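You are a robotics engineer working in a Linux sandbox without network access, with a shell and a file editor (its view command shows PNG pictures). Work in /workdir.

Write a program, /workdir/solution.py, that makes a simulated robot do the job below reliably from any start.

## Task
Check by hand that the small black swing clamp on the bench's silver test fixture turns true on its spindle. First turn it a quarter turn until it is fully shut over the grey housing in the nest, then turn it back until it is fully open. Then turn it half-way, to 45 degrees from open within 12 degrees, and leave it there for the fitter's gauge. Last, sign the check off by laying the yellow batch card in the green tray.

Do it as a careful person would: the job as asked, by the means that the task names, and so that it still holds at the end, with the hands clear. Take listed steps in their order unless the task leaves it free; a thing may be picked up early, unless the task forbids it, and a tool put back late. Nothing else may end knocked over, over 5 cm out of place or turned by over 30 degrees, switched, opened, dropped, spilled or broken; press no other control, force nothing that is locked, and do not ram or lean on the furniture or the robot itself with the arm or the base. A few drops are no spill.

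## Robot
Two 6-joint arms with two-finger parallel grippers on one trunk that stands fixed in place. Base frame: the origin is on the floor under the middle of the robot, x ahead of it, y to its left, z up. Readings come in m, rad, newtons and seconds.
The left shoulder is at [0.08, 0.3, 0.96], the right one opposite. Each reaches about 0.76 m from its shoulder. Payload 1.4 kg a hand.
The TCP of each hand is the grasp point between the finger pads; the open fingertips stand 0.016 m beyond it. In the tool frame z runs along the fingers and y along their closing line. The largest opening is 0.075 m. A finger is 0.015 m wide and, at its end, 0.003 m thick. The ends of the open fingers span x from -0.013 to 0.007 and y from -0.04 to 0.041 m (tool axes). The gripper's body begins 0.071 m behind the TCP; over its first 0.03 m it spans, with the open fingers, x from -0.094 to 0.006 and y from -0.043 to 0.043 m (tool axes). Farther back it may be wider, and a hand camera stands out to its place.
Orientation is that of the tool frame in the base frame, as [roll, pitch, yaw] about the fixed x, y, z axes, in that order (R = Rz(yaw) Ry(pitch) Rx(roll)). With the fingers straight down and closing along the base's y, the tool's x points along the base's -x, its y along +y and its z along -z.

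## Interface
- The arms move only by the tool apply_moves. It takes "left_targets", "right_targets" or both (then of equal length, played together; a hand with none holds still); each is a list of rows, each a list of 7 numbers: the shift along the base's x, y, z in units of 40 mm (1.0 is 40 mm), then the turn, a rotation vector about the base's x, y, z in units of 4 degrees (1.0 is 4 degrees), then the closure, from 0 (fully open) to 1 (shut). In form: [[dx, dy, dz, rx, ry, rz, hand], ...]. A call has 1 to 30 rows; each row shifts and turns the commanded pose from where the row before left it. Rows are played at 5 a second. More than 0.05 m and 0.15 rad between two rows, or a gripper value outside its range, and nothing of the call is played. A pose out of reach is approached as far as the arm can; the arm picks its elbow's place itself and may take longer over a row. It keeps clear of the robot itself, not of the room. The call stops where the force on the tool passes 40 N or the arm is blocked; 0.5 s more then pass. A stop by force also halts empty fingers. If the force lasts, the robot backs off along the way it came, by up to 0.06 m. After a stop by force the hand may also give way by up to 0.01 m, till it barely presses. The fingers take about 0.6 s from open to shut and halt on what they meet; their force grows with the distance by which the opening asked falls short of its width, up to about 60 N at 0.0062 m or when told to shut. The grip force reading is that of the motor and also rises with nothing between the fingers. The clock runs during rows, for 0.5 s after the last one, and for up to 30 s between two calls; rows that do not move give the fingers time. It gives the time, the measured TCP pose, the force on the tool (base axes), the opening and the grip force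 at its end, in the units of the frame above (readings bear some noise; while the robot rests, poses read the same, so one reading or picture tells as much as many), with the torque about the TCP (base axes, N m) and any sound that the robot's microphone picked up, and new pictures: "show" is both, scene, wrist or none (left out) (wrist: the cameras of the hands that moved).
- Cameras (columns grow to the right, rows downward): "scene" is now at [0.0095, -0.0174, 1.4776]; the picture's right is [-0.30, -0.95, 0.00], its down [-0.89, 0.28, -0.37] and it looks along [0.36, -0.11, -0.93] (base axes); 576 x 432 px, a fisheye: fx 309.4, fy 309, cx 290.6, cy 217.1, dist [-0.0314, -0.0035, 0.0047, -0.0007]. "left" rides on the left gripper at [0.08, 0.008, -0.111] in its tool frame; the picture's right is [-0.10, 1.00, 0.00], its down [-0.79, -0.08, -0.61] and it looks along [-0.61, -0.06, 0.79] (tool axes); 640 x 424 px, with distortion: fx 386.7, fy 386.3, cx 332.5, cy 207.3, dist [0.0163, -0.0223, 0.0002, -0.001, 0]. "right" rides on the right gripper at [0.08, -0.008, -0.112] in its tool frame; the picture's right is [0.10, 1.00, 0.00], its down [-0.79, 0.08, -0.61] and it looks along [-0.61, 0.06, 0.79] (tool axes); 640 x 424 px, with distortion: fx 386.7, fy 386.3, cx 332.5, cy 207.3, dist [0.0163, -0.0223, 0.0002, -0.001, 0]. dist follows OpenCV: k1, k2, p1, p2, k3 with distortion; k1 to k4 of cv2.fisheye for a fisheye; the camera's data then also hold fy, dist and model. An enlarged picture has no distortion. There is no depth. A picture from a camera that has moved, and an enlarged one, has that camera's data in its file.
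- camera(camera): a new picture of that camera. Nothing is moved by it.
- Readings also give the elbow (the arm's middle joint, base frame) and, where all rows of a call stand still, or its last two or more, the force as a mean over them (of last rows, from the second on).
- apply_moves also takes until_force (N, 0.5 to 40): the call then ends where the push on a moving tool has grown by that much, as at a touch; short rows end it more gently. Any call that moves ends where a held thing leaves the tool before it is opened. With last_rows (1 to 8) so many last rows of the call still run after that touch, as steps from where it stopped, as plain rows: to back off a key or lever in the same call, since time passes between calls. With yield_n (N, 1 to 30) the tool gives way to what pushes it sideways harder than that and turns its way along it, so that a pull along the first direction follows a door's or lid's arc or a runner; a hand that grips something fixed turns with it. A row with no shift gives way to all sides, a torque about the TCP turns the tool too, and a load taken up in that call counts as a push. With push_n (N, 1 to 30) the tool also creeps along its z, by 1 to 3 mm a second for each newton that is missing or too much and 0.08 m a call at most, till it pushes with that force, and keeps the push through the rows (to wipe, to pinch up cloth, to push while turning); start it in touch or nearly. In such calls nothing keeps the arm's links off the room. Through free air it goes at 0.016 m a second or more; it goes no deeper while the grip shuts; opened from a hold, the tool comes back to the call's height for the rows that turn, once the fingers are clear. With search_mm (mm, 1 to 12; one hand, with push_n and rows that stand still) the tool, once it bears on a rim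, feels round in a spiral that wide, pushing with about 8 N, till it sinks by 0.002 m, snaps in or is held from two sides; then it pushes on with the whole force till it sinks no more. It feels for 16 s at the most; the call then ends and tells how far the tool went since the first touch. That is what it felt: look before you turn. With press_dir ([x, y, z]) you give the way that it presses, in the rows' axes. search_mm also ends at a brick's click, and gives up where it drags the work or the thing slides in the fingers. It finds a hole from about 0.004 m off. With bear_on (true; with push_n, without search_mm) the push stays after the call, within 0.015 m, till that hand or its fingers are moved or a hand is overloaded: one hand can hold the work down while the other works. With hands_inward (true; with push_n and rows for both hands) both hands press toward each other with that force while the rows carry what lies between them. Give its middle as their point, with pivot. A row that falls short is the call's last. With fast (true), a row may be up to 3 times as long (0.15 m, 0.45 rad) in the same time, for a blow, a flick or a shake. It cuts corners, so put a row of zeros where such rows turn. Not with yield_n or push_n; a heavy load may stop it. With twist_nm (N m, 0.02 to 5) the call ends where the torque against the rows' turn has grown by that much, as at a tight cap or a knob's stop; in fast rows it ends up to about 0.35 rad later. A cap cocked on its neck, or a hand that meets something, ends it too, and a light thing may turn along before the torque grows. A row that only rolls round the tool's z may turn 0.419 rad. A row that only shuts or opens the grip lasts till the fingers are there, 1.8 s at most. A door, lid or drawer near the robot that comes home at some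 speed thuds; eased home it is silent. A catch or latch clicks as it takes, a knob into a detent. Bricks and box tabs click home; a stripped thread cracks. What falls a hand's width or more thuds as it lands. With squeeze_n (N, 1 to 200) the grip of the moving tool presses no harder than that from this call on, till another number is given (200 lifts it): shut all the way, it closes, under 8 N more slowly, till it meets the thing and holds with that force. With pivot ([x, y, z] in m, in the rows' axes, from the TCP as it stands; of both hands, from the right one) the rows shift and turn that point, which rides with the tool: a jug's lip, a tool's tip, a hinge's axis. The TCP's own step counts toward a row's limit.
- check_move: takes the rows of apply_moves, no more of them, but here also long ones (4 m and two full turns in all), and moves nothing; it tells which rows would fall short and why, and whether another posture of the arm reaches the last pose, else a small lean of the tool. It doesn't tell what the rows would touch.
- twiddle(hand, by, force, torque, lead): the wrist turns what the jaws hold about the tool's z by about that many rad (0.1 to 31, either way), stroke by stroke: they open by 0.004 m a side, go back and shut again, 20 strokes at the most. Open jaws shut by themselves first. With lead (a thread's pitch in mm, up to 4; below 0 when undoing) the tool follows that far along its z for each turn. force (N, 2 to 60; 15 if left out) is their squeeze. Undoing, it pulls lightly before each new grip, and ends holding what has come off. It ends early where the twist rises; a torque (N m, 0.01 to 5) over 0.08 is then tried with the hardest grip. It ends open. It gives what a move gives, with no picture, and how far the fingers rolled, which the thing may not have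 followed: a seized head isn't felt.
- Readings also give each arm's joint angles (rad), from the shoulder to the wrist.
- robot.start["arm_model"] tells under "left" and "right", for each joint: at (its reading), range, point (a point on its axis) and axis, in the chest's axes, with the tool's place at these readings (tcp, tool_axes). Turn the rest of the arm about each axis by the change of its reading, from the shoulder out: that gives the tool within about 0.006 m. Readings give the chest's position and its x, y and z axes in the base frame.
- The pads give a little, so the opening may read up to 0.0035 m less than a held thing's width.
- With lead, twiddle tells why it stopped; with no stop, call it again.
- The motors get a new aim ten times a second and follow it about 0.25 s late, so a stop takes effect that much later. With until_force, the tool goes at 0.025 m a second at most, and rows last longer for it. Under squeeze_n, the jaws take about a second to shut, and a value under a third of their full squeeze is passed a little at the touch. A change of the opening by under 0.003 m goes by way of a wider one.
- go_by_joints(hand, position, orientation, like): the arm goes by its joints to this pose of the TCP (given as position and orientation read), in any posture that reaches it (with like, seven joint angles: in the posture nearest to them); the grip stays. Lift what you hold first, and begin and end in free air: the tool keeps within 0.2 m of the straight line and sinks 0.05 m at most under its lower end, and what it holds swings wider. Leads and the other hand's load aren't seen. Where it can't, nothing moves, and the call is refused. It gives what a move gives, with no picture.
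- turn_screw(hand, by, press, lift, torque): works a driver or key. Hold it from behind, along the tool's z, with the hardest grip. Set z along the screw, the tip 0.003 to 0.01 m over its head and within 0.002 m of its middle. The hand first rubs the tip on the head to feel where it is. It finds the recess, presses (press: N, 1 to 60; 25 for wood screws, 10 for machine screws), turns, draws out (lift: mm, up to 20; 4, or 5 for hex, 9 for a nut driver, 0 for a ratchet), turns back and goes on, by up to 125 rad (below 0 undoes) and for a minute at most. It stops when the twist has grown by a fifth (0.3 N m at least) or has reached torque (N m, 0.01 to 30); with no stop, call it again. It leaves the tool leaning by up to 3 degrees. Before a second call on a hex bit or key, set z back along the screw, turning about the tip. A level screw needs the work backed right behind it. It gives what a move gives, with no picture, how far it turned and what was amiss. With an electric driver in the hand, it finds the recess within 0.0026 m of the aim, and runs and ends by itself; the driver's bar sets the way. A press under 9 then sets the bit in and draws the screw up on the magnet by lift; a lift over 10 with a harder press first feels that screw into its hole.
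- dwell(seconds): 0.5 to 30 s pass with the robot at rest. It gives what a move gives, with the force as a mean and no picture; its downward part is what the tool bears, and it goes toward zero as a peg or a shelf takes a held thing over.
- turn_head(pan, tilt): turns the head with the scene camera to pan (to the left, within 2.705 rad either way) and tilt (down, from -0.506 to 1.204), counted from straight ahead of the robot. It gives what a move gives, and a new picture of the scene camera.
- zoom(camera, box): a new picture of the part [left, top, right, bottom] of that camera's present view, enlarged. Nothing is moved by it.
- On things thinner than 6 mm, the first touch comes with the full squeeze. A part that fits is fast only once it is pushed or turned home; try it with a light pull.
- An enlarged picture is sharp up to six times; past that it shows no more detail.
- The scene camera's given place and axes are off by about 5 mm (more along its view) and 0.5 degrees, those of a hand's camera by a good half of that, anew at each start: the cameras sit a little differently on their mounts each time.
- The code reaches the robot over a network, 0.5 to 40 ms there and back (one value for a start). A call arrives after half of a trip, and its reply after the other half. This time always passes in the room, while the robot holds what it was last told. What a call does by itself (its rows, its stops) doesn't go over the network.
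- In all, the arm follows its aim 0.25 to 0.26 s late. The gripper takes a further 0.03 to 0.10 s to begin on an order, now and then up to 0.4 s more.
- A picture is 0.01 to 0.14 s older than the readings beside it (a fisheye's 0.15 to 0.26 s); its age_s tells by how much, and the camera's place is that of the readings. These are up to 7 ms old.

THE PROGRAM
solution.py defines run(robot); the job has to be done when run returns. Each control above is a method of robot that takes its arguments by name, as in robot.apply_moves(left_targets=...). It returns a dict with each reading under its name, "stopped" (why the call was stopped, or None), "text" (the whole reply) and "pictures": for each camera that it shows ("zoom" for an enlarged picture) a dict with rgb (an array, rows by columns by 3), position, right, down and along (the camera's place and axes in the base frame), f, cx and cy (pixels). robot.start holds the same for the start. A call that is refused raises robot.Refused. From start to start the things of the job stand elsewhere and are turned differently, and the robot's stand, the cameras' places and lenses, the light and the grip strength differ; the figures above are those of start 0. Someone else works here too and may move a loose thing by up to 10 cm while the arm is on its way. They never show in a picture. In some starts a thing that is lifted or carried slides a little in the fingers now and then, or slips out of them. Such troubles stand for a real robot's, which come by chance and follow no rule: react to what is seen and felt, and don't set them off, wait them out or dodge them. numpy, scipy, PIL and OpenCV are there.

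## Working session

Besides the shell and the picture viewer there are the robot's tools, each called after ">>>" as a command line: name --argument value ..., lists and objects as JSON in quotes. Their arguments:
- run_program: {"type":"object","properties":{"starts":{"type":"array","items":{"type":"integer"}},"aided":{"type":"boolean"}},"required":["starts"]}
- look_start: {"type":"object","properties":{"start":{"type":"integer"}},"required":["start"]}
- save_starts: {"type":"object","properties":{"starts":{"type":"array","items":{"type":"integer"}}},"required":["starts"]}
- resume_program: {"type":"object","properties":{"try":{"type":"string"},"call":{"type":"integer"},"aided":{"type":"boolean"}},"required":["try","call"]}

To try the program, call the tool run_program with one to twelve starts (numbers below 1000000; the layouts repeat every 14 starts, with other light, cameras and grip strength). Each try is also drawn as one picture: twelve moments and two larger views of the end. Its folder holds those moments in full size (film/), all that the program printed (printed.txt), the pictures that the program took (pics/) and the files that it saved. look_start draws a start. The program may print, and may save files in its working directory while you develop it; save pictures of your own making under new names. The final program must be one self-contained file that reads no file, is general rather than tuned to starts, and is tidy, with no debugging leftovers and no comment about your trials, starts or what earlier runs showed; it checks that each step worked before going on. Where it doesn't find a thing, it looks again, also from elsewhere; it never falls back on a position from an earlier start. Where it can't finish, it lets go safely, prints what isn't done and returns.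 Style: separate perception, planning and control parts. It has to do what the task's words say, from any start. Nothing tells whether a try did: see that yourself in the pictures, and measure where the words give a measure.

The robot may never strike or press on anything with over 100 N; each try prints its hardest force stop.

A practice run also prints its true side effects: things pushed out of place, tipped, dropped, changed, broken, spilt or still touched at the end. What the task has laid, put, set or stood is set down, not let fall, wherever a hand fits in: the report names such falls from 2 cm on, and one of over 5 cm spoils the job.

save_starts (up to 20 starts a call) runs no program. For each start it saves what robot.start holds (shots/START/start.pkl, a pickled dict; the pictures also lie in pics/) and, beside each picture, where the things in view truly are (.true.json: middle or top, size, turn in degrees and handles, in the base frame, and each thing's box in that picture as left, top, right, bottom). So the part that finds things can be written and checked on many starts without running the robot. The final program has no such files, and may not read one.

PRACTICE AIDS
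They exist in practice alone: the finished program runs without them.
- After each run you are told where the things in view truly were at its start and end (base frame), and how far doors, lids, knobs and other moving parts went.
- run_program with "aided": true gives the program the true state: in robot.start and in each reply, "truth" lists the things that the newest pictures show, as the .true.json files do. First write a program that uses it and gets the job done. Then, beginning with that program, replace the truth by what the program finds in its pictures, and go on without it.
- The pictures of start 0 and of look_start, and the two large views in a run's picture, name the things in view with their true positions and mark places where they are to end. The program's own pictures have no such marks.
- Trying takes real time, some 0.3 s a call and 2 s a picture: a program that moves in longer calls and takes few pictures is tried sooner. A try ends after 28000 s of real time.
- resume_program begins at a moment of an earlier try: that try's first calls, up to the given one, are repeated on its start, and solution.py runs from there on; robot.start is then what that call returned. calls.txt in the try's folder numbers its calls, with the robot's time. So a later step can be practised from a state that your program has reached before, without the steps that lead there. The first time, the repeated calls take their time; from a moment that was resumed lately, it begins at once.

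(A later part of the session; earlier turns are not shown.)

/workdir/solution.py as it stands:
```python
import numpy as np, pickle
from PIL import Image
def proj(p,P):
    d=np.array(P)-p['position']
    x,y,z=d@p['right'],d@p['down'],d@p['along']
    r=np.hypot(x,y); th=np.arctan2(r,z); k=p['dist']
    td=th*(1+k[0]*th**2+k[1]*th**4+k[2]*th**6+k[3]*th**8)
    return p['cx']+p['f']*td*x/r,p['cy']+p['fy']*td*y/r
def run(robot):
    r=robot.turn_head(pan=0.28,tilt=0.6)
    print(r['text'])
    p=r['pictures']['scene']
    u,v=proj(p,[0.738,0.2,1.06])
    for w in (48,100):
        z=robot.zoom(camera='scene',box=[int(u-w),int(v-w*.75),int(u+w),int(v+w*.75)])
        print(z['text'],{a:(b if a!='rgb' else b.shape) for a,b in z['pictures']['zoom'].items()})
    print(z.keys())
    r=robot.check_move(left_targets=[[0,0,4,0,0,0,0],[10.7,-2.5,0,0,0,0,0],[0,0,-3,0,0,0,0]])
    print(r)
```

View /workdir/runs/003_start0/film.png

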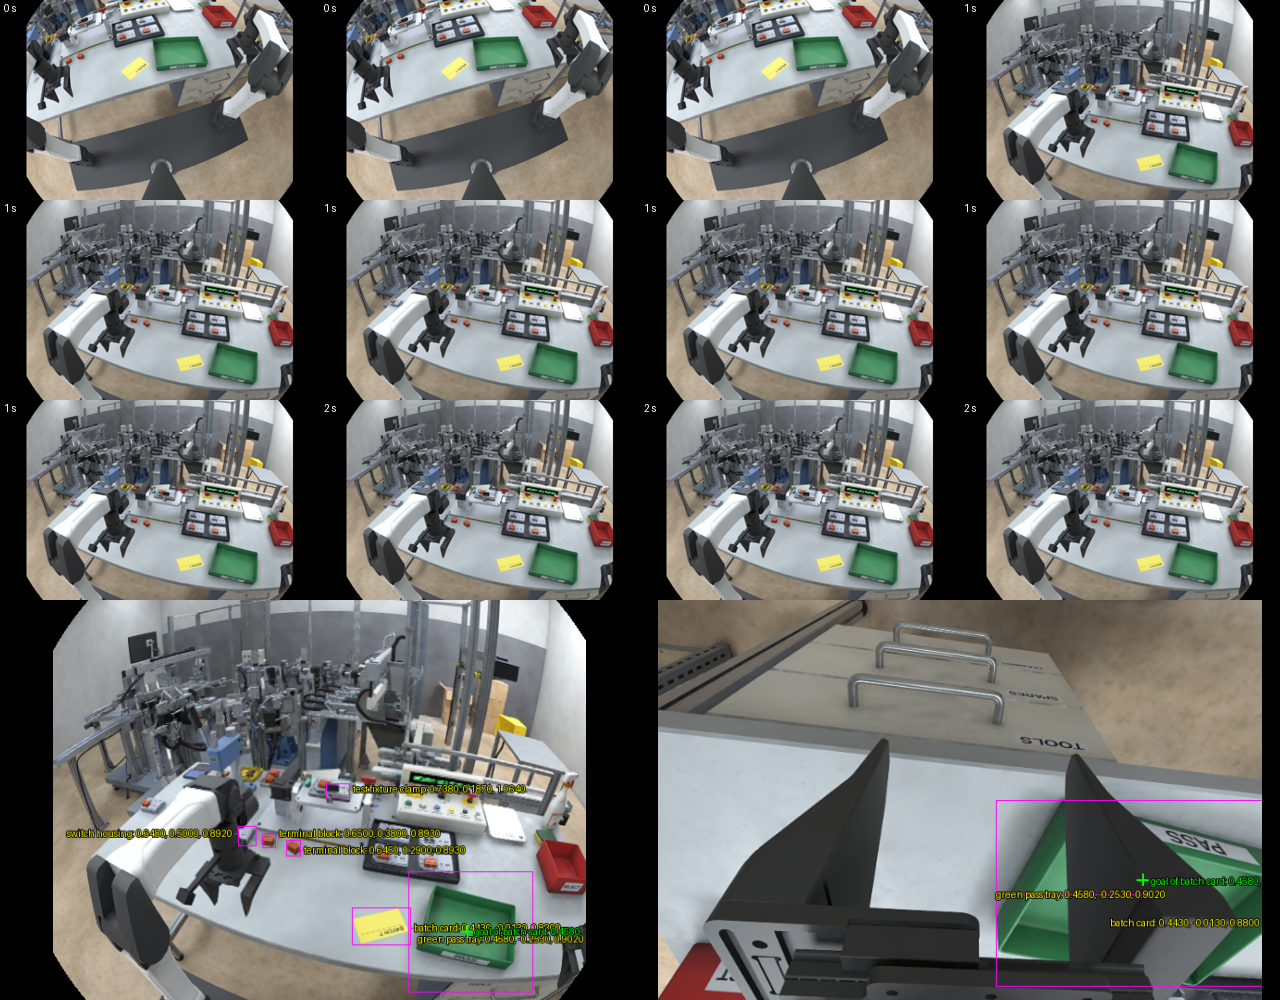

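View /workdir/runs/003_start0/pics/002_zoom.png

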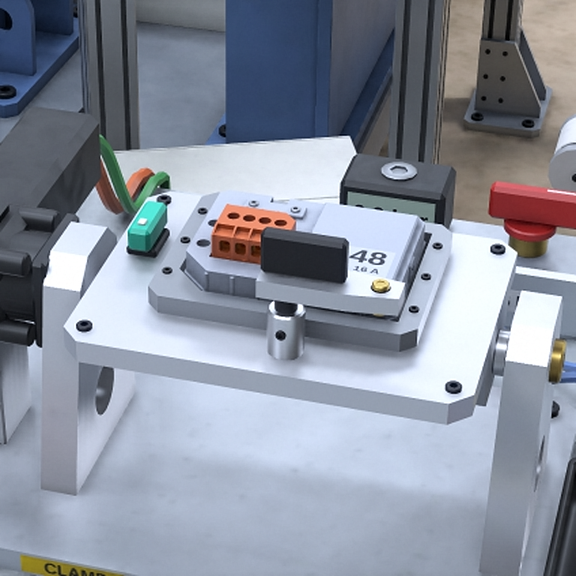

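View /workdir/runs/003_start0/pics/003_zoom.png

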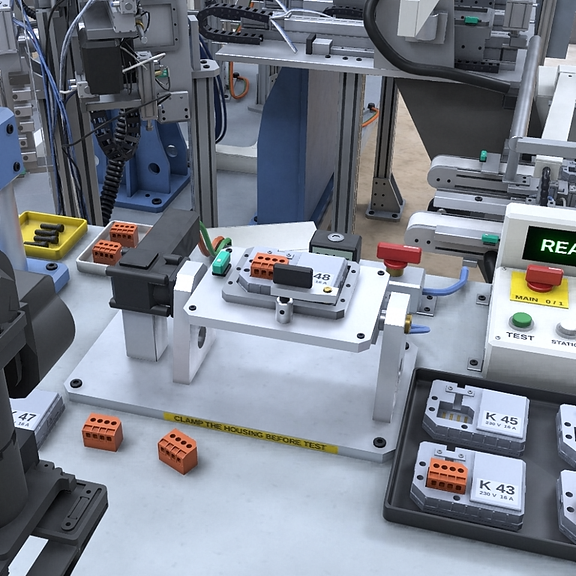

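```bash
mkdir -p /workdir/dev; cd /workdir/dev; cat > base.py <<'EOF'
import numpy as np, pickle, cv2
from scipy.spatial.transform import Rotation as Rot
from scipy.optimize import least_squares

def rot(v): return Rot.from_rotvec(np.asarray(v,float)).as_matrix()
def rotvec(R): return Rot.from_matrix(R).as_rotvec()
def unit(v):
    v=np.asarray(v,float); return v/np.linalg.norm(v)
DOWN=np.diag([-1.,1.,-1.])
def tool(yaw,dip,roll=0.):
    """yaw about z, dip below the horizontal, roll about the tool's z (deg)"""
    y,d,r=np.radians([yaw,dip,roll])
    return rot([0,0,y])@rot([0,d-np.pi/2,0])@DOWN@rot([0,0,r])

class Kin:
    def __init__(s,start,side):
        m=start['arm_model'][side]
        s.idx=[i for i,a in enumerate(m['axis']) if np.linalg.norm(a)>.5]
        s.at=np.array(m['at'])[s.idx]
        s.lim=np.array(m['range'])[s.idx]
        c=np.array(start['chest position'])
        s.pt=np.array(m['point'])[s.idx]+c
        s.ax=np.array([unit(m['axis'][i]) for i in s.idx])
        s.p0=np.array(m['tcp'])+c
        s.R0=Rot.from_matrix(np.array(m['tool_axes']).T).as_matrix()
    def fk(s,q,full=False):
        R=np.eye(3);t=np.zeros(3);pts=[];axs=[]
        for a,p,d in zip(s.ax,s.pt,np.asarray(q)-s.at):
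            pts.append(R@p+t);axs.append(R@a)
            Ri=cv2.Rodrigues(a*d)[0]
            t=R@(p-Ri@p)+t;R=R@Ri
        if full: return R@s.p0+t,R@s.R0,np.array(pts),np.array(axs)
        return R@s.p0+t,R@s.R0
    def ik(s,p,R,q0,margin=0.03):
        lo,hi=s.lim[:,0]+margin,s.lim[:,1]-margin
        lo[2]=max(lo[2],0.3)
        q=np.clip(q0,lo,hi)
        for it in range(60):
            pp,RR,pts,axs=s.fk(q,True)
            e=np.r_[p-pp,.2*cv2.Rodrigues(R@RR.T)[0].ravel()]
            if np.linalg.norm(e)<1e-4: break
            J=np.vstack([np.cross(axs,pp-pts).T,.2*axs.T])
            dq=np.linalg.solve(J.T@J+1e-4*np.eye(6),J.T@e)
            q=np.clip(q+dq*min(1,.4/np.abs(dq).max()),lo,hi)
        return q,np.linalg.norm(e)

def project(p,P):
    P=np.atleast_2d(P)
    d=P-p['position']
    x,y,z=d@p['right'],d@p['down'],d@p['along']
    fy=p.get('fy',p['f'])
    if p.get('model')=='fisheye':
        r=np.hypot(x,y)+1e-12; th=np.arctan2(r,z); k=p['dist']
        td=th*(1+k[0]*th**2+k[1]*th**4+k[2]*th**6+k[3]*th**8)
        a,b=td*x/r,td*y/r
    else:
        a,b=x/z,y/z
        if 'dist' in p:
            k1,k2,p1,p2,k3=p['dist']; r2=a*a+b*b; g=1+k1*r2+k2*r2**2+k3*r2**3
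            a,b=a*g+2*p1*a*b+p2*(r2+2*a*a),b*g+p1*(r2+2*b*b)+2*p2*a*b
    return np.stack([p['cx']+p['f']*a,p['cy']+fy*b],-1)
def rays(p,uv):
    uv=np.atleast_2d(np.asarray(uv,float))
    K=np.array([[p['f'],0,p['cx']],[0,p.get('fy',p['f']),p['cy']],[0,0,1]])
    if p.get('model')=='fisheye':
        n=cv2.fisheye.undistortPoints(uv[:,None],K,np.array(p['dist'],float))[:,0]
    else:
        n=cv2.undistortPoints(uv[:,None],K,np.array(p.get('dist',np.zeros(5)),float))[:,0]
    d=n[:,:1]*np.array(p['right'])+n[:,1:]*np.array(p['down'])+np.array(p['along'])
    return d/np.linalg.norm(d,axis=1,keepdims=True)
def on_plane(p,uv,z):
    d=rays(p,uv); o=np.array(p['position'])
    return o+d*((z-o[2])/d[:,2:])
def load(path):
    import json
    from PIL import Image
    p=json.load(open(path+'.json'))
    p={k:(np.array(v) if isinstance(v,list) else v) for k,v in p.items()}
    p['rgb']=np.array(Image.open(path+'.png').convert('RGB'))
    return p

class Arm:
    def __init__(s,robot,side):
        s.robot=robot;s.side=side;s.kin=Kin(robot.start if 'arm_model' in robot.start else pickle.load(open('/workdir/shots/0/start.pkl','rb')),side)
        s.read(robot.start); s.cp=s.p.copy(); s.cR=s.R.copy(); s.grip=0. if s.w>.07 else 1-s.w/.075
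    def read(s,r):
        s.r=r
        s.p=np.array(r[s.side+'_position']); s.R=Rot.from_euler('xyz',r[s.side+'_orientation']).as_matrix()
        s.q=np.array(r[s.side+'_joint angles'])[s.kin.idx]; s.w=r[s.side+'_width']; s.F=np.array(r[s.side+'_contact_force'])
    def play(s,poses,tag='',**kw):
        rows=[]
        for p,R,g in poses:
            rows.append([*((p-s.cp)/.04),*(np.degrees(rotvec(R@s.cR.T))/4),float(g)])
            s.cp,s.cR,s.grip=np.array(p,float),R,g
        for i in range(0,len(rows),30):
            r=s.robot.apply_moves(**{s.side+'_targets':[[float(v) for v in x] for x in rows[i:i+30]]},**kw)
            s.read(r)
            if r['stopped']: break
        s.log(tag)
        return r
    def log(s,tag):
        r=s.r
        tr={t['name']:t for t in r.get('truth',[])}
        ex=''
        if 'test fixture clamp' in tr: ex+=' ang %.1f'%tr['test fixture clamp']['now']
        if 'test fixture clamp spindle' in tr: ex+=' sp %.4f'%tr['test fixture clamp spindle']['now']
        if 'batch card' in tr: ex+=' card %s %s %s'%tuple(tr['batch card'].get(k) for k in('centre','yaw','tilt'))
        known=('t','stopped','text','truth','pictures','chest position','chest axes','head pan, tilt')
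        oth={k:v for k,v in r.items() if k not in known and not k.startswith(('left_','right_'))}
        print(tag,'t%.1f'%r['t'],'p',np.round(s.p,4),'err',np.round((s.p-s.cp)*1000,1),np.round(np.degrees(rotvec(s.R@s.cR.T)),1),'F',s.F,'T',r[s.side+'_wrist_torque'],'w',s.w,r[s.side+'_grip_force'],r['stopped'] or '',oth or '',ex)
    def line(s,p=None,R=None,g=None,step=.03,turn=.12,hold=0,tag='',**kw):
        p=s.cp if p is None else np.array(p,float); R=s.cR if R is None else R; g=s.grip if g is None else g
        v=rotvec(R@s.cR.T)
        n=int(max(1,np.ceil(np.linalg.norm(p-s.cp)/step),np.ceil(np.linalg.norm(v)/turn)))
        poses=[(s.cp+(p-s.cp)*k/n,rot(v*k/n)@s.cR,g) for k in range(1,n+1)]
        return s.play(poses+[poses[-1]]*hold,tag,**kw)
    def joints(s,p,R,g=None,tag='',seed=None,**kw):
        g=s.grip if g is None else g
        q0,e0=s.kin.ik(s.cp,s.cR,s.q,0.0); q1,e=s.kin.ik(np.array(p),R,q0 if seed is None else seed)
        assert e<2e-3,(e,q1)
        n=2
        while True:
            ps=[(s.cp,s.cR)]+[s.kin.fk(q0+(q1-q0)*k/n) for k in range(1,n)]+[(np.array(p),R)]
            if all(np.linalg.norm(a[0]-b[0])<.035 and np.linalg.norm(rotvec(a[1]@b[1].T))<.13 for a,b in zip(ps,ps[1:])): break
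            n+=1
        return s.play([(a,b,g) for a,b in ps[1:]],tag,**kw)
def zoom_at(robot,scene,P,w=48):
    u,v=project(scene,P)[0]
    return robot.zoom(camera='scene',box=[int(u-w),int(v-w),int(u+w),int(v+w)])['pictures']['zoom']
EOF
cat > t1.py <<'EOF'
from base import *
s=pickle.load(open('../shots/0/start.pkl','rb'))
k=Kin(s,'left')
print(k.fk(k.at), tool(0,90), tool(0,0))
for yp in (0.152,0.302):
  for roll in (0,90,-90):
    print('yp',yp,'roll',roll)
    for yaw in range(-60,61,10):
        best=None
        for dip in range(-10,45,2):
            q,e=k.ik(np.array([.738,yp,1.076]),tool(yaw,dip,roll),np.array([0,1,.8,0,1.57,0]))
            if e<5e-4: best=dip
        print(yaw,best,end=' | ')
    print()
# bench edge, clamp geometry
p=load('../runs/003_start0/pics/002_zoom')
print(project(p,[[.738,.202,1.053],[.738,.194,1.074],[.738,.187,1.064]]))
for i in (0,2,4,5,8,10,11):
    p=load(f'../shots/{i}/pics/000_scene')
p=load('../shots/0/pics/000_scene')
print(on_plane(p,[[60,248],[200,207],[300,178],[440,145]],.88))
EOF
python3 t1.py
```

```text
(array([0.3071, 0.3005, 1.0333]), array([[-9.99961910e-01, -6.68199595e-04,  8.70242668e-03],
       [-7.31709778e-04,  9.99973110e-01, -7.29684757e-03],
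       [-8.69731692e-03, -7.30293728e-03, -9.99935510e-01]])) [[-1.  0.  0.]
 [ 0.  1.  0.]
 [ 0.  0. -1.]] [[-2.22044605e-16  0.00000000e+00  1.00000000e+00]
 [ 0.00000000e+00  1.00000000e+00  0.00000000e+00]
 [-1.00000000e+00  0.00000000e+00 -2.22044605e-16]]
yp 0.152 roll 0
-60 -8 | -50 4 | -40 10 | -30 14 | -20 18 | -10 18 | 0 16 | 10 14 | 20 8 | 30 0 | 40 None | 50 None | 60 None | 
yp 0.152 roll 90
-60 16 | -50 22 | -40 26 | -30 28 | -20 28 | -10 26 | 0 22 | 10 14 | 20 4 | 30 None | 40 None | 50 None | 60 None | 
yp 0.152 roll -90
-60 None | -50 None | -40 10 | -30 18 | -20 24 | -10 28 | 0 28 | 10 28 | 20 26 | 30 20 | 40 12 | 50 2 | 60 None | 
yp 0.302 roll 0
-60 None | -50 -2 | -40 8 | -30 14 | -20 18 | -10 20 | 0 22 | 10 20 | 20 18 | 30 14 | 40 8 | 50 -2 | 60 None | 
yp 0.302 roll 90
-60 8 | -50 16 | -40 26 | -30 30 | -20 32 | -10 32 | 0 30 | 10 28 | 20 22 | 30 14 | 40 0 | 50 None | 60 None | 
yp 0.302 roll -90
-60 None | -50 None | -40 0 | -30 14 | -20 22 | -10 28 | 0 30 | 10 32 | 20 32 | 30 30 | 40 26 | 50 16 | 60 8 | 
[[283.0491709  306.61662326]
 [300.43953361 271.21245979]
 [314.62021222 291.67348714]]
[[ 0.33342382  0.49378468  0.88      ]
 [ 0.32114224  0.09208111  0.88      ]
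 [ 0.32215828 -0.13704686  0.88      ]
 [ 0.31671177 -0.5222128   0.88      ]]
```

```bash
cd /workdir/dev; cat > mk.sh <<'EOF'
#!/bin/bash
cat /workdir/dev/base.py "$@" > /workdir/solution.py
EOF
chmod +x mk.sh; cat > e1.py <<'EOF'
def run(robot):
    th={t['name']:t for t in robot.start['truth']}
    P=np.array(th['test fixture clamp']['pivot'])
    L=Arm(robot,'left')
    sc=robot.turn_head(pan=0.28,tilt=0.6)['pictures']['scene']
    L.line(tag='zero',hold=2)
    L.joints([.60,P[1],1.10],tool(-8,15),tag='pre',show='both')
    L.line(tag='zero',hold=2)
    L.line(tag='zero',hold=2)
    L.line([.68,P[1],1.09],tag='near',show='wrist',step=.01,hold=2)
    zoom_at(robot,sc,P+[-.04,0,.02],60)
    L.line(g=1,tag='shut',show='wrist',hold=3)
    zoom_at(robot,sc,P+[-.04,0,.02],60)
    L.line([.66,P[1]+.03,1.15],tool(-30,15),g=0,tag='side',show='both',step=.01,hold=2)
EOF
./mk.sh e1.py
```

```text
(no output)
```

>>> run_program --starts '[0]' --aided true

```text
start 0: the program ran to its end; ended at 15 s after 10 calls; force stops 0; side effects: none; picture: runs/004_start0/film.png
truly, at the start (base frame, m): test fixture clamp middle [0.738, 0.187, 1.064], turned to 0.0 degrees (shut 90.0, open 0.0); batch card middle [0.443, -0.013, 0.88], turned 118.0 degrees; green pass tray middle [0.458, -0.253, 0.902], turned -100.0 degrees; terminal block middle [0.645, 0.29, 0.893], turned -114.0 degrees; terminal block middle [0.65, 0.38, 0.893], turned -87.0 degrees; switch housing middle [0.648, 0.5, 0.892], turned -87.0 degrees
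truly, at the end (base frame, m): test fixture clamp middle [0.738, 0.187, 1.064], turned to 0.0 degrees (shut 90.0, open 0.0); batch card middle [0.443, -0.013, 0.88], turned 118.0 degrees; green pass tray middle [0.458, -0.253, 0.902], turned -100.0 degrees; test fixture clamp spindle middle [0.738, 0.202, 1.044], slid to 0.0 (shut 0.0, open 0.008); test fixture clamp pad middle [0.738, 0.158, 1.051], slid to -0.0 (shut 0.0, open 0.003); switch housing middle [0.804, 0.21, 1.031], turned -90.0 degrees; test fixture tilting table middle [0.793, 0.213, 1.01], turned to 0.0 degrees (shut 0.0, open 65.0); terminal block middle [0.645, 0.29, 0.893], turned -114.0 degrees; terminal block middle [0.65, 0.38, 0.893], turned -87.0 degrees; terminal block middle [0.67, 0.014, 0.905], turned -90.0 degrees; switch housing middle [0.682, -0.008, 0.896], turned -90.0 degrees; switch housing middle [0.648, 0.5, 0.892], turned -87.0 degrees; switch housing middle [0.788, -0.008, 0.896], turned -92.0 degrees; black parts tray middle [0.735, -0.08, 0.891], turned -90.0 degrees; air valve middle [1.015, 0.118, 0.953], turned to 90.0 degrees (shut 0.0, open 90.0); press ram middle [0.784, 0.623, 1.074], slid to -0.0 (shut -0.001, open 0.052)
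truly, parts that move: test fixture clamp turns from 90 (shut) to 0 (open) degrees: 0 at the start, 0 to 0 on the way, 0 at the end; test fixture clamp spindle slides from 0 (shut) to 8 (open) mm: 0 at the start, 0 to 0 on the way, 0 at the end; test fixture clamp pad slides from 0 (shut) to 3 (open) mm: -0 at the start, -0 to -0 on the way, -0 at the end; test fixture tilting table turns from 0 (shut) to 65 (open) degrees: 0 at the start, 0 to 0 on the way, 0 at the end; test button slides from 0 (shut) to 4 (open) mm: -0 at the start, -0 to -0 on the way, -0 at the end; air valve turns from 0 (shut) to 90 (open) degrees: 90 at the start, 90 to 90 on the way, 90 at the end; press ram slides from -1 (shut) to 52 (open) mm: -0 at the start, -0 to -0 on the way, -0 at the end
zero t2.6 p [0.3071 0.3004 1.0334] err [0.  0.1 0. ] [-0.   0.   0.1] F [-0.1 -0.5  0.2] T [0.02, 0.02, -0.02] w 0.075 0.0  {"left joints allow a turn about the tool's z of": [2.094, -2.094]}  ang 0.0 card [0.443, -0.013, 0.88] 118.0 0
pre t5.3 p [0.5974 0.204  1.1074] err [-2.6  2.   7.4] [-0.1 -0.6  0.1] F [0.7 0.3 2.7] T [-0.04, 0.12, 0.03] w 0.075 0.1  {"left joints allow a turn about the tool's z of": [2.094, -1.92]}  ang 0.0 sp 0.0000 card [0.443, -0.013, 0.88] 118.0 0
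zero t6.5 p [0.5974 0.2039 1.1073] err [-2.6  1.9  7.3] [-0.1 -0.6  0. ] F [0.6 1.  2.1] T [-0.01, 0.07, -0.04] w 0.075 0.0  {"left joints allow a turn about the tool's z of": [2.094, -1.92]}  ang 0.0 sp 0.0000 card [0.443, -0.013, 0.88] 118.0 0
zero t7.6 p [0.5976 0.2042 1.1068] err [-2.4  2.2  6.8] [-0.1 -0.5  0. ] F [-0.8 -0.5  0.9] T [0.01, 0.01, -0.04] w 0.075 0.0  {"left joints allow a turn about the tool's z of": [2.094, -1.92]}  ang 0.0 sp 0.0000 card [0.443, -0.013, 0.88] 118.0 0
near t10.3 p [0.6775 0.2004 1.0941] err [-2.5 -1.6  4.1] [-0.3 -0.5  0.3] F [-6.3  0.  -2.1] T [-0.03, -0.08, 0.05] w 0.075 0.1  {"left joints allow a turn about the tool's z of": [1.92, -1.92]}  ang 0.0 sp 0.0000 card [0.443, -0.013, 0.88] 118.0 0
shut t12.1 p [0.678  0.2006 1.0939] err [-2.  -1.4  3.9] [-0.3 -0.5  0.1] F [-4.1  0.2 -2.1] T [-0.02, -0.05, 0.05] w 0.0 42.5  {"left joints allow a turn about the tool's z of": [1.92, -1.92]}  ang 0.0 sp 0.0000 card [0.443, -0.013, 0.88] 118.0 0
side t14.5 p [0.6591 0.231  1.1539] err [-0.9 -1.   3.9] [-0.1 -0.4  0.4] F [-7.9 -1.1 -4.3] T [-0.01, -0.04, 0.03] w 0.0747 0.2  {"left joints allow a turn about the tool's z of": [1.92, -2.094]}  ang 0.0 sp 0.0000 card [0.443, -0.013, 0.88] 118.0 0
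```

```bash
cd /workdir/dev; cat > mont.py <<'EOF'
import sys,numpy as np
from PIL import Image,ImageDraw
out,cols,w=sys.argv[1],int(sys.argv[2]),int(sys.argv[3]); fs=sys.argv[4:]
ims=[]
for f in fs:
    im=Image.open(f).convert('RGB')
    if f.endswith(('left.png','right.png')): im=im.rotate(180)
    im=im.resize((w,int(im.height*w/im.width)),Image.LANCZOS); ImageDraw.Draw(im).text((3,3),f.split('/')[-3][-12:]+' '+f.split('/')[-1] if f.count('/')>1 else f,fill=(255,0,255)); ims.append(im)
rows=[ims[i:i+cols] for i in range(0,len(ims),cols)]
H=sum(max(i.height for i in r) for r in rows)
M=Image.new('RGB',(cols*w,H));y=0
for r in rows:
    for j,i in enumerate(r): M.paste(i,(j*w,y))
    y+=max(i.height for i in r)
M.save('/workdir/pics/'+out+'.png')
EOF
cd ../runs/004_start0/pics; ls *.png; python3 /workdir/dev/mont.py a 3 560 00[2-9]*left.png 00*zoom.png
```

```text
000_left.png
000_right.png
000_scene.png
001_scene.png
003_left.png
003_scene.png
006_left.png
008_zoom.png
009_left.png
010_zoom.png
011_left.png
011_scene.png
```

View /workdir/pics/a.png

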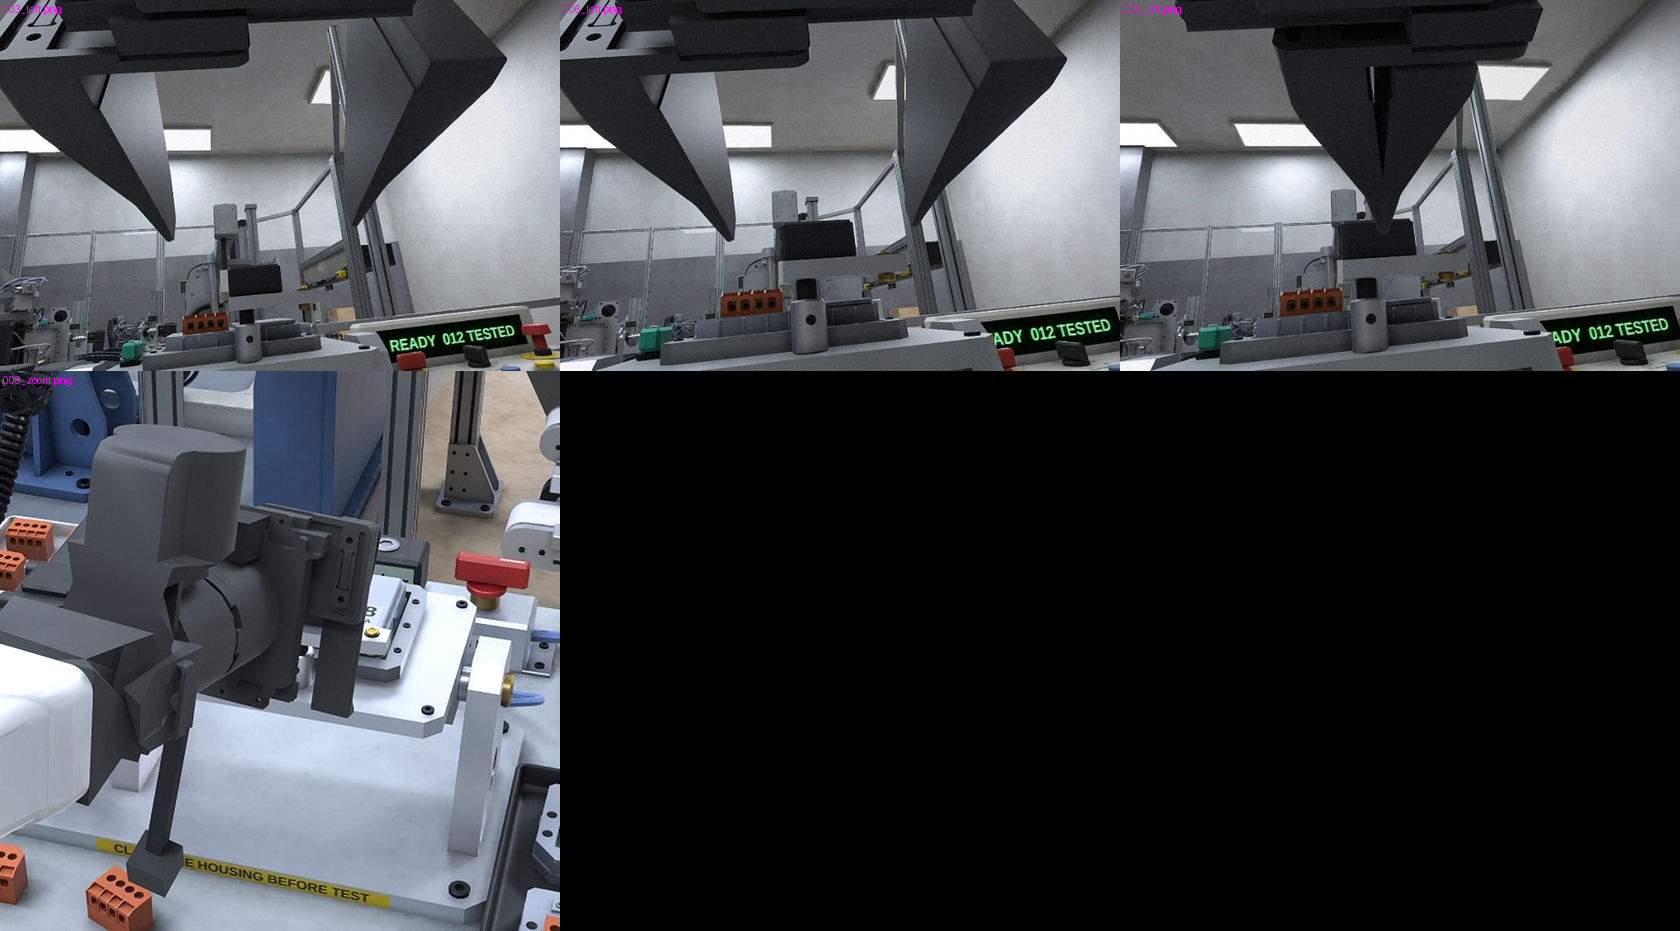

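```bash
cd /workdir/dev; cat > t2.py <<'EOF'
from base import *
from PIL import Image
out=[]
for n in ('006_left','011_left'):
    p=load('../runs/004_start0/pics/'+n)
    print(p['position'],p['along'])
    im=cv2.resize(p['rgb'],None,fx=2,fy=2,interpolation=cv2.INTER_CUBIC)
    im=(255*(im/255.)**.7).astype(np.uint8)
    for P in ([.738,.202,1.053],[.738,.194,1.074],[.738,.158,1.051]):
        u,v=project(p,P)[0]*2+.5; cv2.circle(im,(int(u),int(v)),4,(255,0,0),-1)
    out.append(im[::-1,::-1][380:,250:1150])
Image.fromarray(np.vstack(out)).save('../pics/a.png')
EOF
python3 t2.py
```

```text
[0.5522 0.2241 1.045 ] [ 0.901  -0.1792  0.3951]
[0.5522 0.3005 1.1056] [ 0.7688 -0.5067  0.3903]
```

View /workdir/pics/a.png

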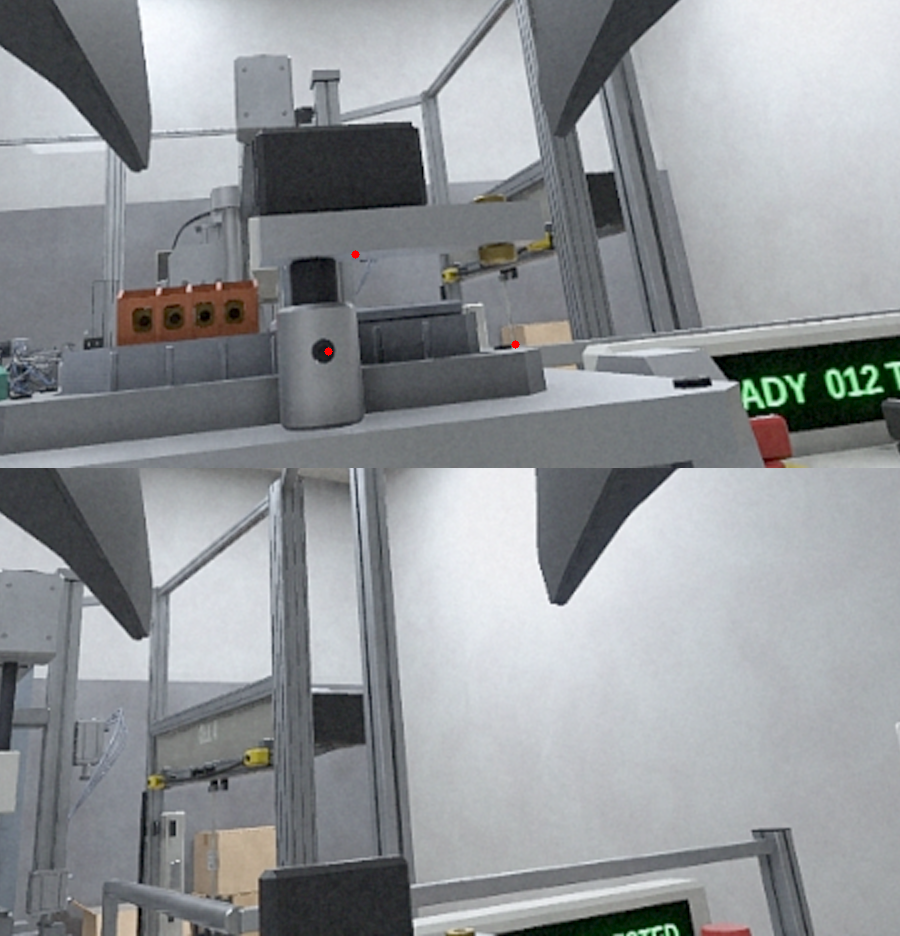

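```bash
cd /workdir/dev; cat > e2.py <<'EOF'
def run(robot):
    th={t['name']:t for t in robot.start['truth']}
    P=np.array(th['test fixture clamp']['pivot'])
    L=Arm(robot,'left');R=Arm(robot,'right')
    L.joints([.60,P[1],1.10],tool(-8,8),tag='pre')
    for yaw in (-40,0,28):
        Rt=tool(yaw,6)
        L.line(P+[0,0,.04]-Rt[:,2]*.06,Rt,tag='near',show='wrist',step=.01,turn=.06,hold=2)
        robot.zoom(camera='left',box=[170,0,490,240])
    L.joints([.45,.25,1.05],tool(-80,10),tag='side')
    sc=robot.turn_head(pan=0.4,tilt=0.8)['pictures']['scene']
    L.joints([.45,.15,1.10],tool(-60,10,90),tag='side')
    zoom_at(robot,sc,L.p-L.R[:,2]*.05,70)
    L.line(R=tool(-60,10,0),tag='side',show='scene')
    zoom_at(robot,sc,L.p-L.R[:,2]*.05,70)
EOF
./mk.sh e2.py
```

```text
(no output)
```

>>> run_program --starts '[0]' --aided true

```text
start 0: the program crashed; ended at 12 s after 7 calls; force stops 0; side effects: none; picture: runs/005_start0/film.png
truly, at the start (base frame, m): test fixture clamp middle [0.738, 0.187, 1.064], turned to 0.0 degrees (shut 90.0, open 0.0); batch card middle [0.443, -0.013, 0.88], turned 118.0 degrees; green pass tray middle [0.458, -0.253, 0.902], turned -100.0 degrees; terminal block middle [0.645, 0.29, 0.893], turned -114.0 degrees; terminal block middle [0.65, 0.38, 0.893], turned -87.0 degrees; switch housing middle [0.648, 0.5, 0.892], turned -87.0 degrees
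truly, at the end (base frame, m): test fixture clamp middle [0.738, 0.187, 1.064], turned to 0.0 degrees (shut 90.0, open 0.0); batch card middle [0.443, -0.013, 0.88], turned 118.0 degrees; green pass tray middle [0.458, -0.253, 0.902], turned -100.0 degrees; test fixture clamp pad middle [0.738, 0.158, 1.051], slid to -0.0 (shut 0.0, open 0.003); test fixture clamp spindle middle [0.738, 0.202, 1.044], slid to 0.0 (shut 0.0, open 0.008); terminal block middle [0.792, 0.232, 1.04], turned -90.0 degrees; switch housing middle [0.804, 0.21, 1.031], turned -90.0 degrees; test fixture tilting table middle [0.793, 0.213, 1.01], turned to 0.0 degrees (shut 0.0, open 65.0); terminal block middle [0.645, 0.29, 0.893], turned -114.0 degrees; terminal block middle [0.67, 0.014, 0.905], turned -90.0 degrees; switch housing middle [0.682, -0.008, 0.896], turned -90.0 degrees; switch housing middle [0.788, -0.008, 0.896], turned -92.0 degrees; black parts tray middle [0.735, -0.08, 0.891], turned -90.0 degrees; test button middle [0.915, -0.045, 0.946], slid to -0.0 (shut 0.0, open 0.004); air valve middle [1.015, 0.118, 0.953], turned to 90.0 degrees (shut 0.0, open 90.0); terminal block middle [0.669, -0.131, 0.905], turned -87.0 degrees
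truly, parts that move: test fixture clamp turns from 90 (shut) to 0 (open) degrees: 0 at the start, 0 to 0 on the way, 0 at the end; test fixture tilting table turns from 0 (shut) to 65 (open) degrees: 0 at the start, 0 to 0 on the way, 0 at the end; test button slides from 0 (shut) to 4 (open) mm: -0 at the start, -0 to -0 on the way, -0 at the end; test fixture clamp spindle slides from 0 (shut) to 8 (open) mm: 0 at the start, 0 to 0 on the way, 0 at the end; test fixture clamp pad slides from 0 (shut) to 3 (open) mm: -0 at the start, -0 to -0 on the way, -0 at the end; air valve turns from 0 (shut) to 90 (open) degrees: 90 at the start, 90 to 90 on the way, 90 at the end
pre t3.0 p [0.5996 0.2043 1.1071] err [-0.4  2.3  7.1] [-0.2 -0.7  0.1] F [-0.3  1.4  0.6] T [-0.01, 0.08, -0.12] w 0.075 0.1  {"left joints allow a turn about the tool's z of": [1.92, -1.92]}  ang 0.0 card [0.443, -0.013, 0.88] 118.0 0
near t5.9 p [0.6897 0.2377 1.1027] err [-2.6 -2.7  3.4] [-0.1 -0.6  0.3] F [-6.3 -2.2 -3.5] T [-0.03, -0.09, 0.04] w 0.075 0.0  {"left joints allow a turn about the tool's z of": [1.92, -2.094]}  ang 0.0 sp 0.0000 card [0.443, -0.013, 0.88] 118.0 0
near t9.3 p [0.6783 0.2025 1.0899] err [-0.   0.5 -9.4] [ 0.5  1.  -0.4] F [ 1.9  0.4 -0.3] T [0.05, -0.02, -0.04] w 0.075 0.0  {"left joints allow a turn about the tool's z of": [2.094, -1.92]}  ang 0.0 sp 0.0000 card [0.443, -0.013, 0.88] 118.0 0
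near t12.1 p [0.6832 0.176  1.104 ] err [-2.1  2.   4.7] [-0.2 -0.1 -0.3] F [-6.7  2.8 -2.9] T [0.0, -0.02, -0.05] w 0.075 0.1  {"left joints allow a turn about the tool's z of": [2.094, -1.92]}  ang 0.0 sp 0.0000 card [0.443, -0.013, 0.88] 118.0 0
Traceback (most recent call last):
  File "solution.py", line 139, in run
    L.joints([.45,.25,1.05],tool(-80,10),tag='side')
    ~~~~~~~~^^^^^^^^^^^^^^^^^^^^^^^^^^^^^^^^^^^^^^^^
  File "solution.py", line 120, in joints
    assert e<2e-3,(e,q1)
           ^^^^^^
AssertionError: (np.float64(0.08409540307137207), array([-0.27663188,  0.56077202,  1.1978734 ,  1.50589   ,  0.19934517,
       -2.02949   ]))
```

```bash
cd /workdir/runs/005_start0/pics; ls *.png; python3 - <<'EOF'
from PIL import Image
import glob,numpy as np
fs=sorted(glob.glob('*zoom.png'))
ims=[np.array(Image.open(f).convert('RGB'))[::-1,::-1] for f in fs]
print([i.shape for i in ims])
Image.fromarray((255*(np.hstack(ims)/255.)**.7).astype(np.uint8)).save('/workdir/pics/a.png')
EOF
cat *zoom.json
```

```text
000_left.png
000_right.png
000_scene.png
002_left.png
004_zoom.png
005_left.png
006_zoom.png
007_left.png
009_zoom.png
[(422, 640, 3), (422, 640, 3), (422, 640, 3)]
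{"position": [0.6042, 0.3191, 1.0347], "right": [0.643, 0.7593, 0.1009], "down": [-0.4622, 0.2796, 0.8416], "along": [0.6107, -0.5878, 0.5306], "f": 680.9, "cx": 323.9, "cy": 364.6, "age_s": 0.094}{"position": [0.5585, 0.2108, 1.0251], "right": [0.0183, 0.9944, 0.1038], "down": [-0.5127, -0.0798, 0.8549], "along": [0.8583, -0.0688, 0.5083], "f": 680.9, "cx": 323.9, "cy": 364.6, "age_s": 0.097}{"position": [0.5751, 0.1262, 1.037], "right": [-0.4552, 0.8856, 0.0917], "down": [-0.4324, -0.3099, 0.8468], "along": [0.7783, 0.3458, 0.524], "f": 680.9, "cx": 323.9, "cy": 364.6, "age_s": 0.121}
```

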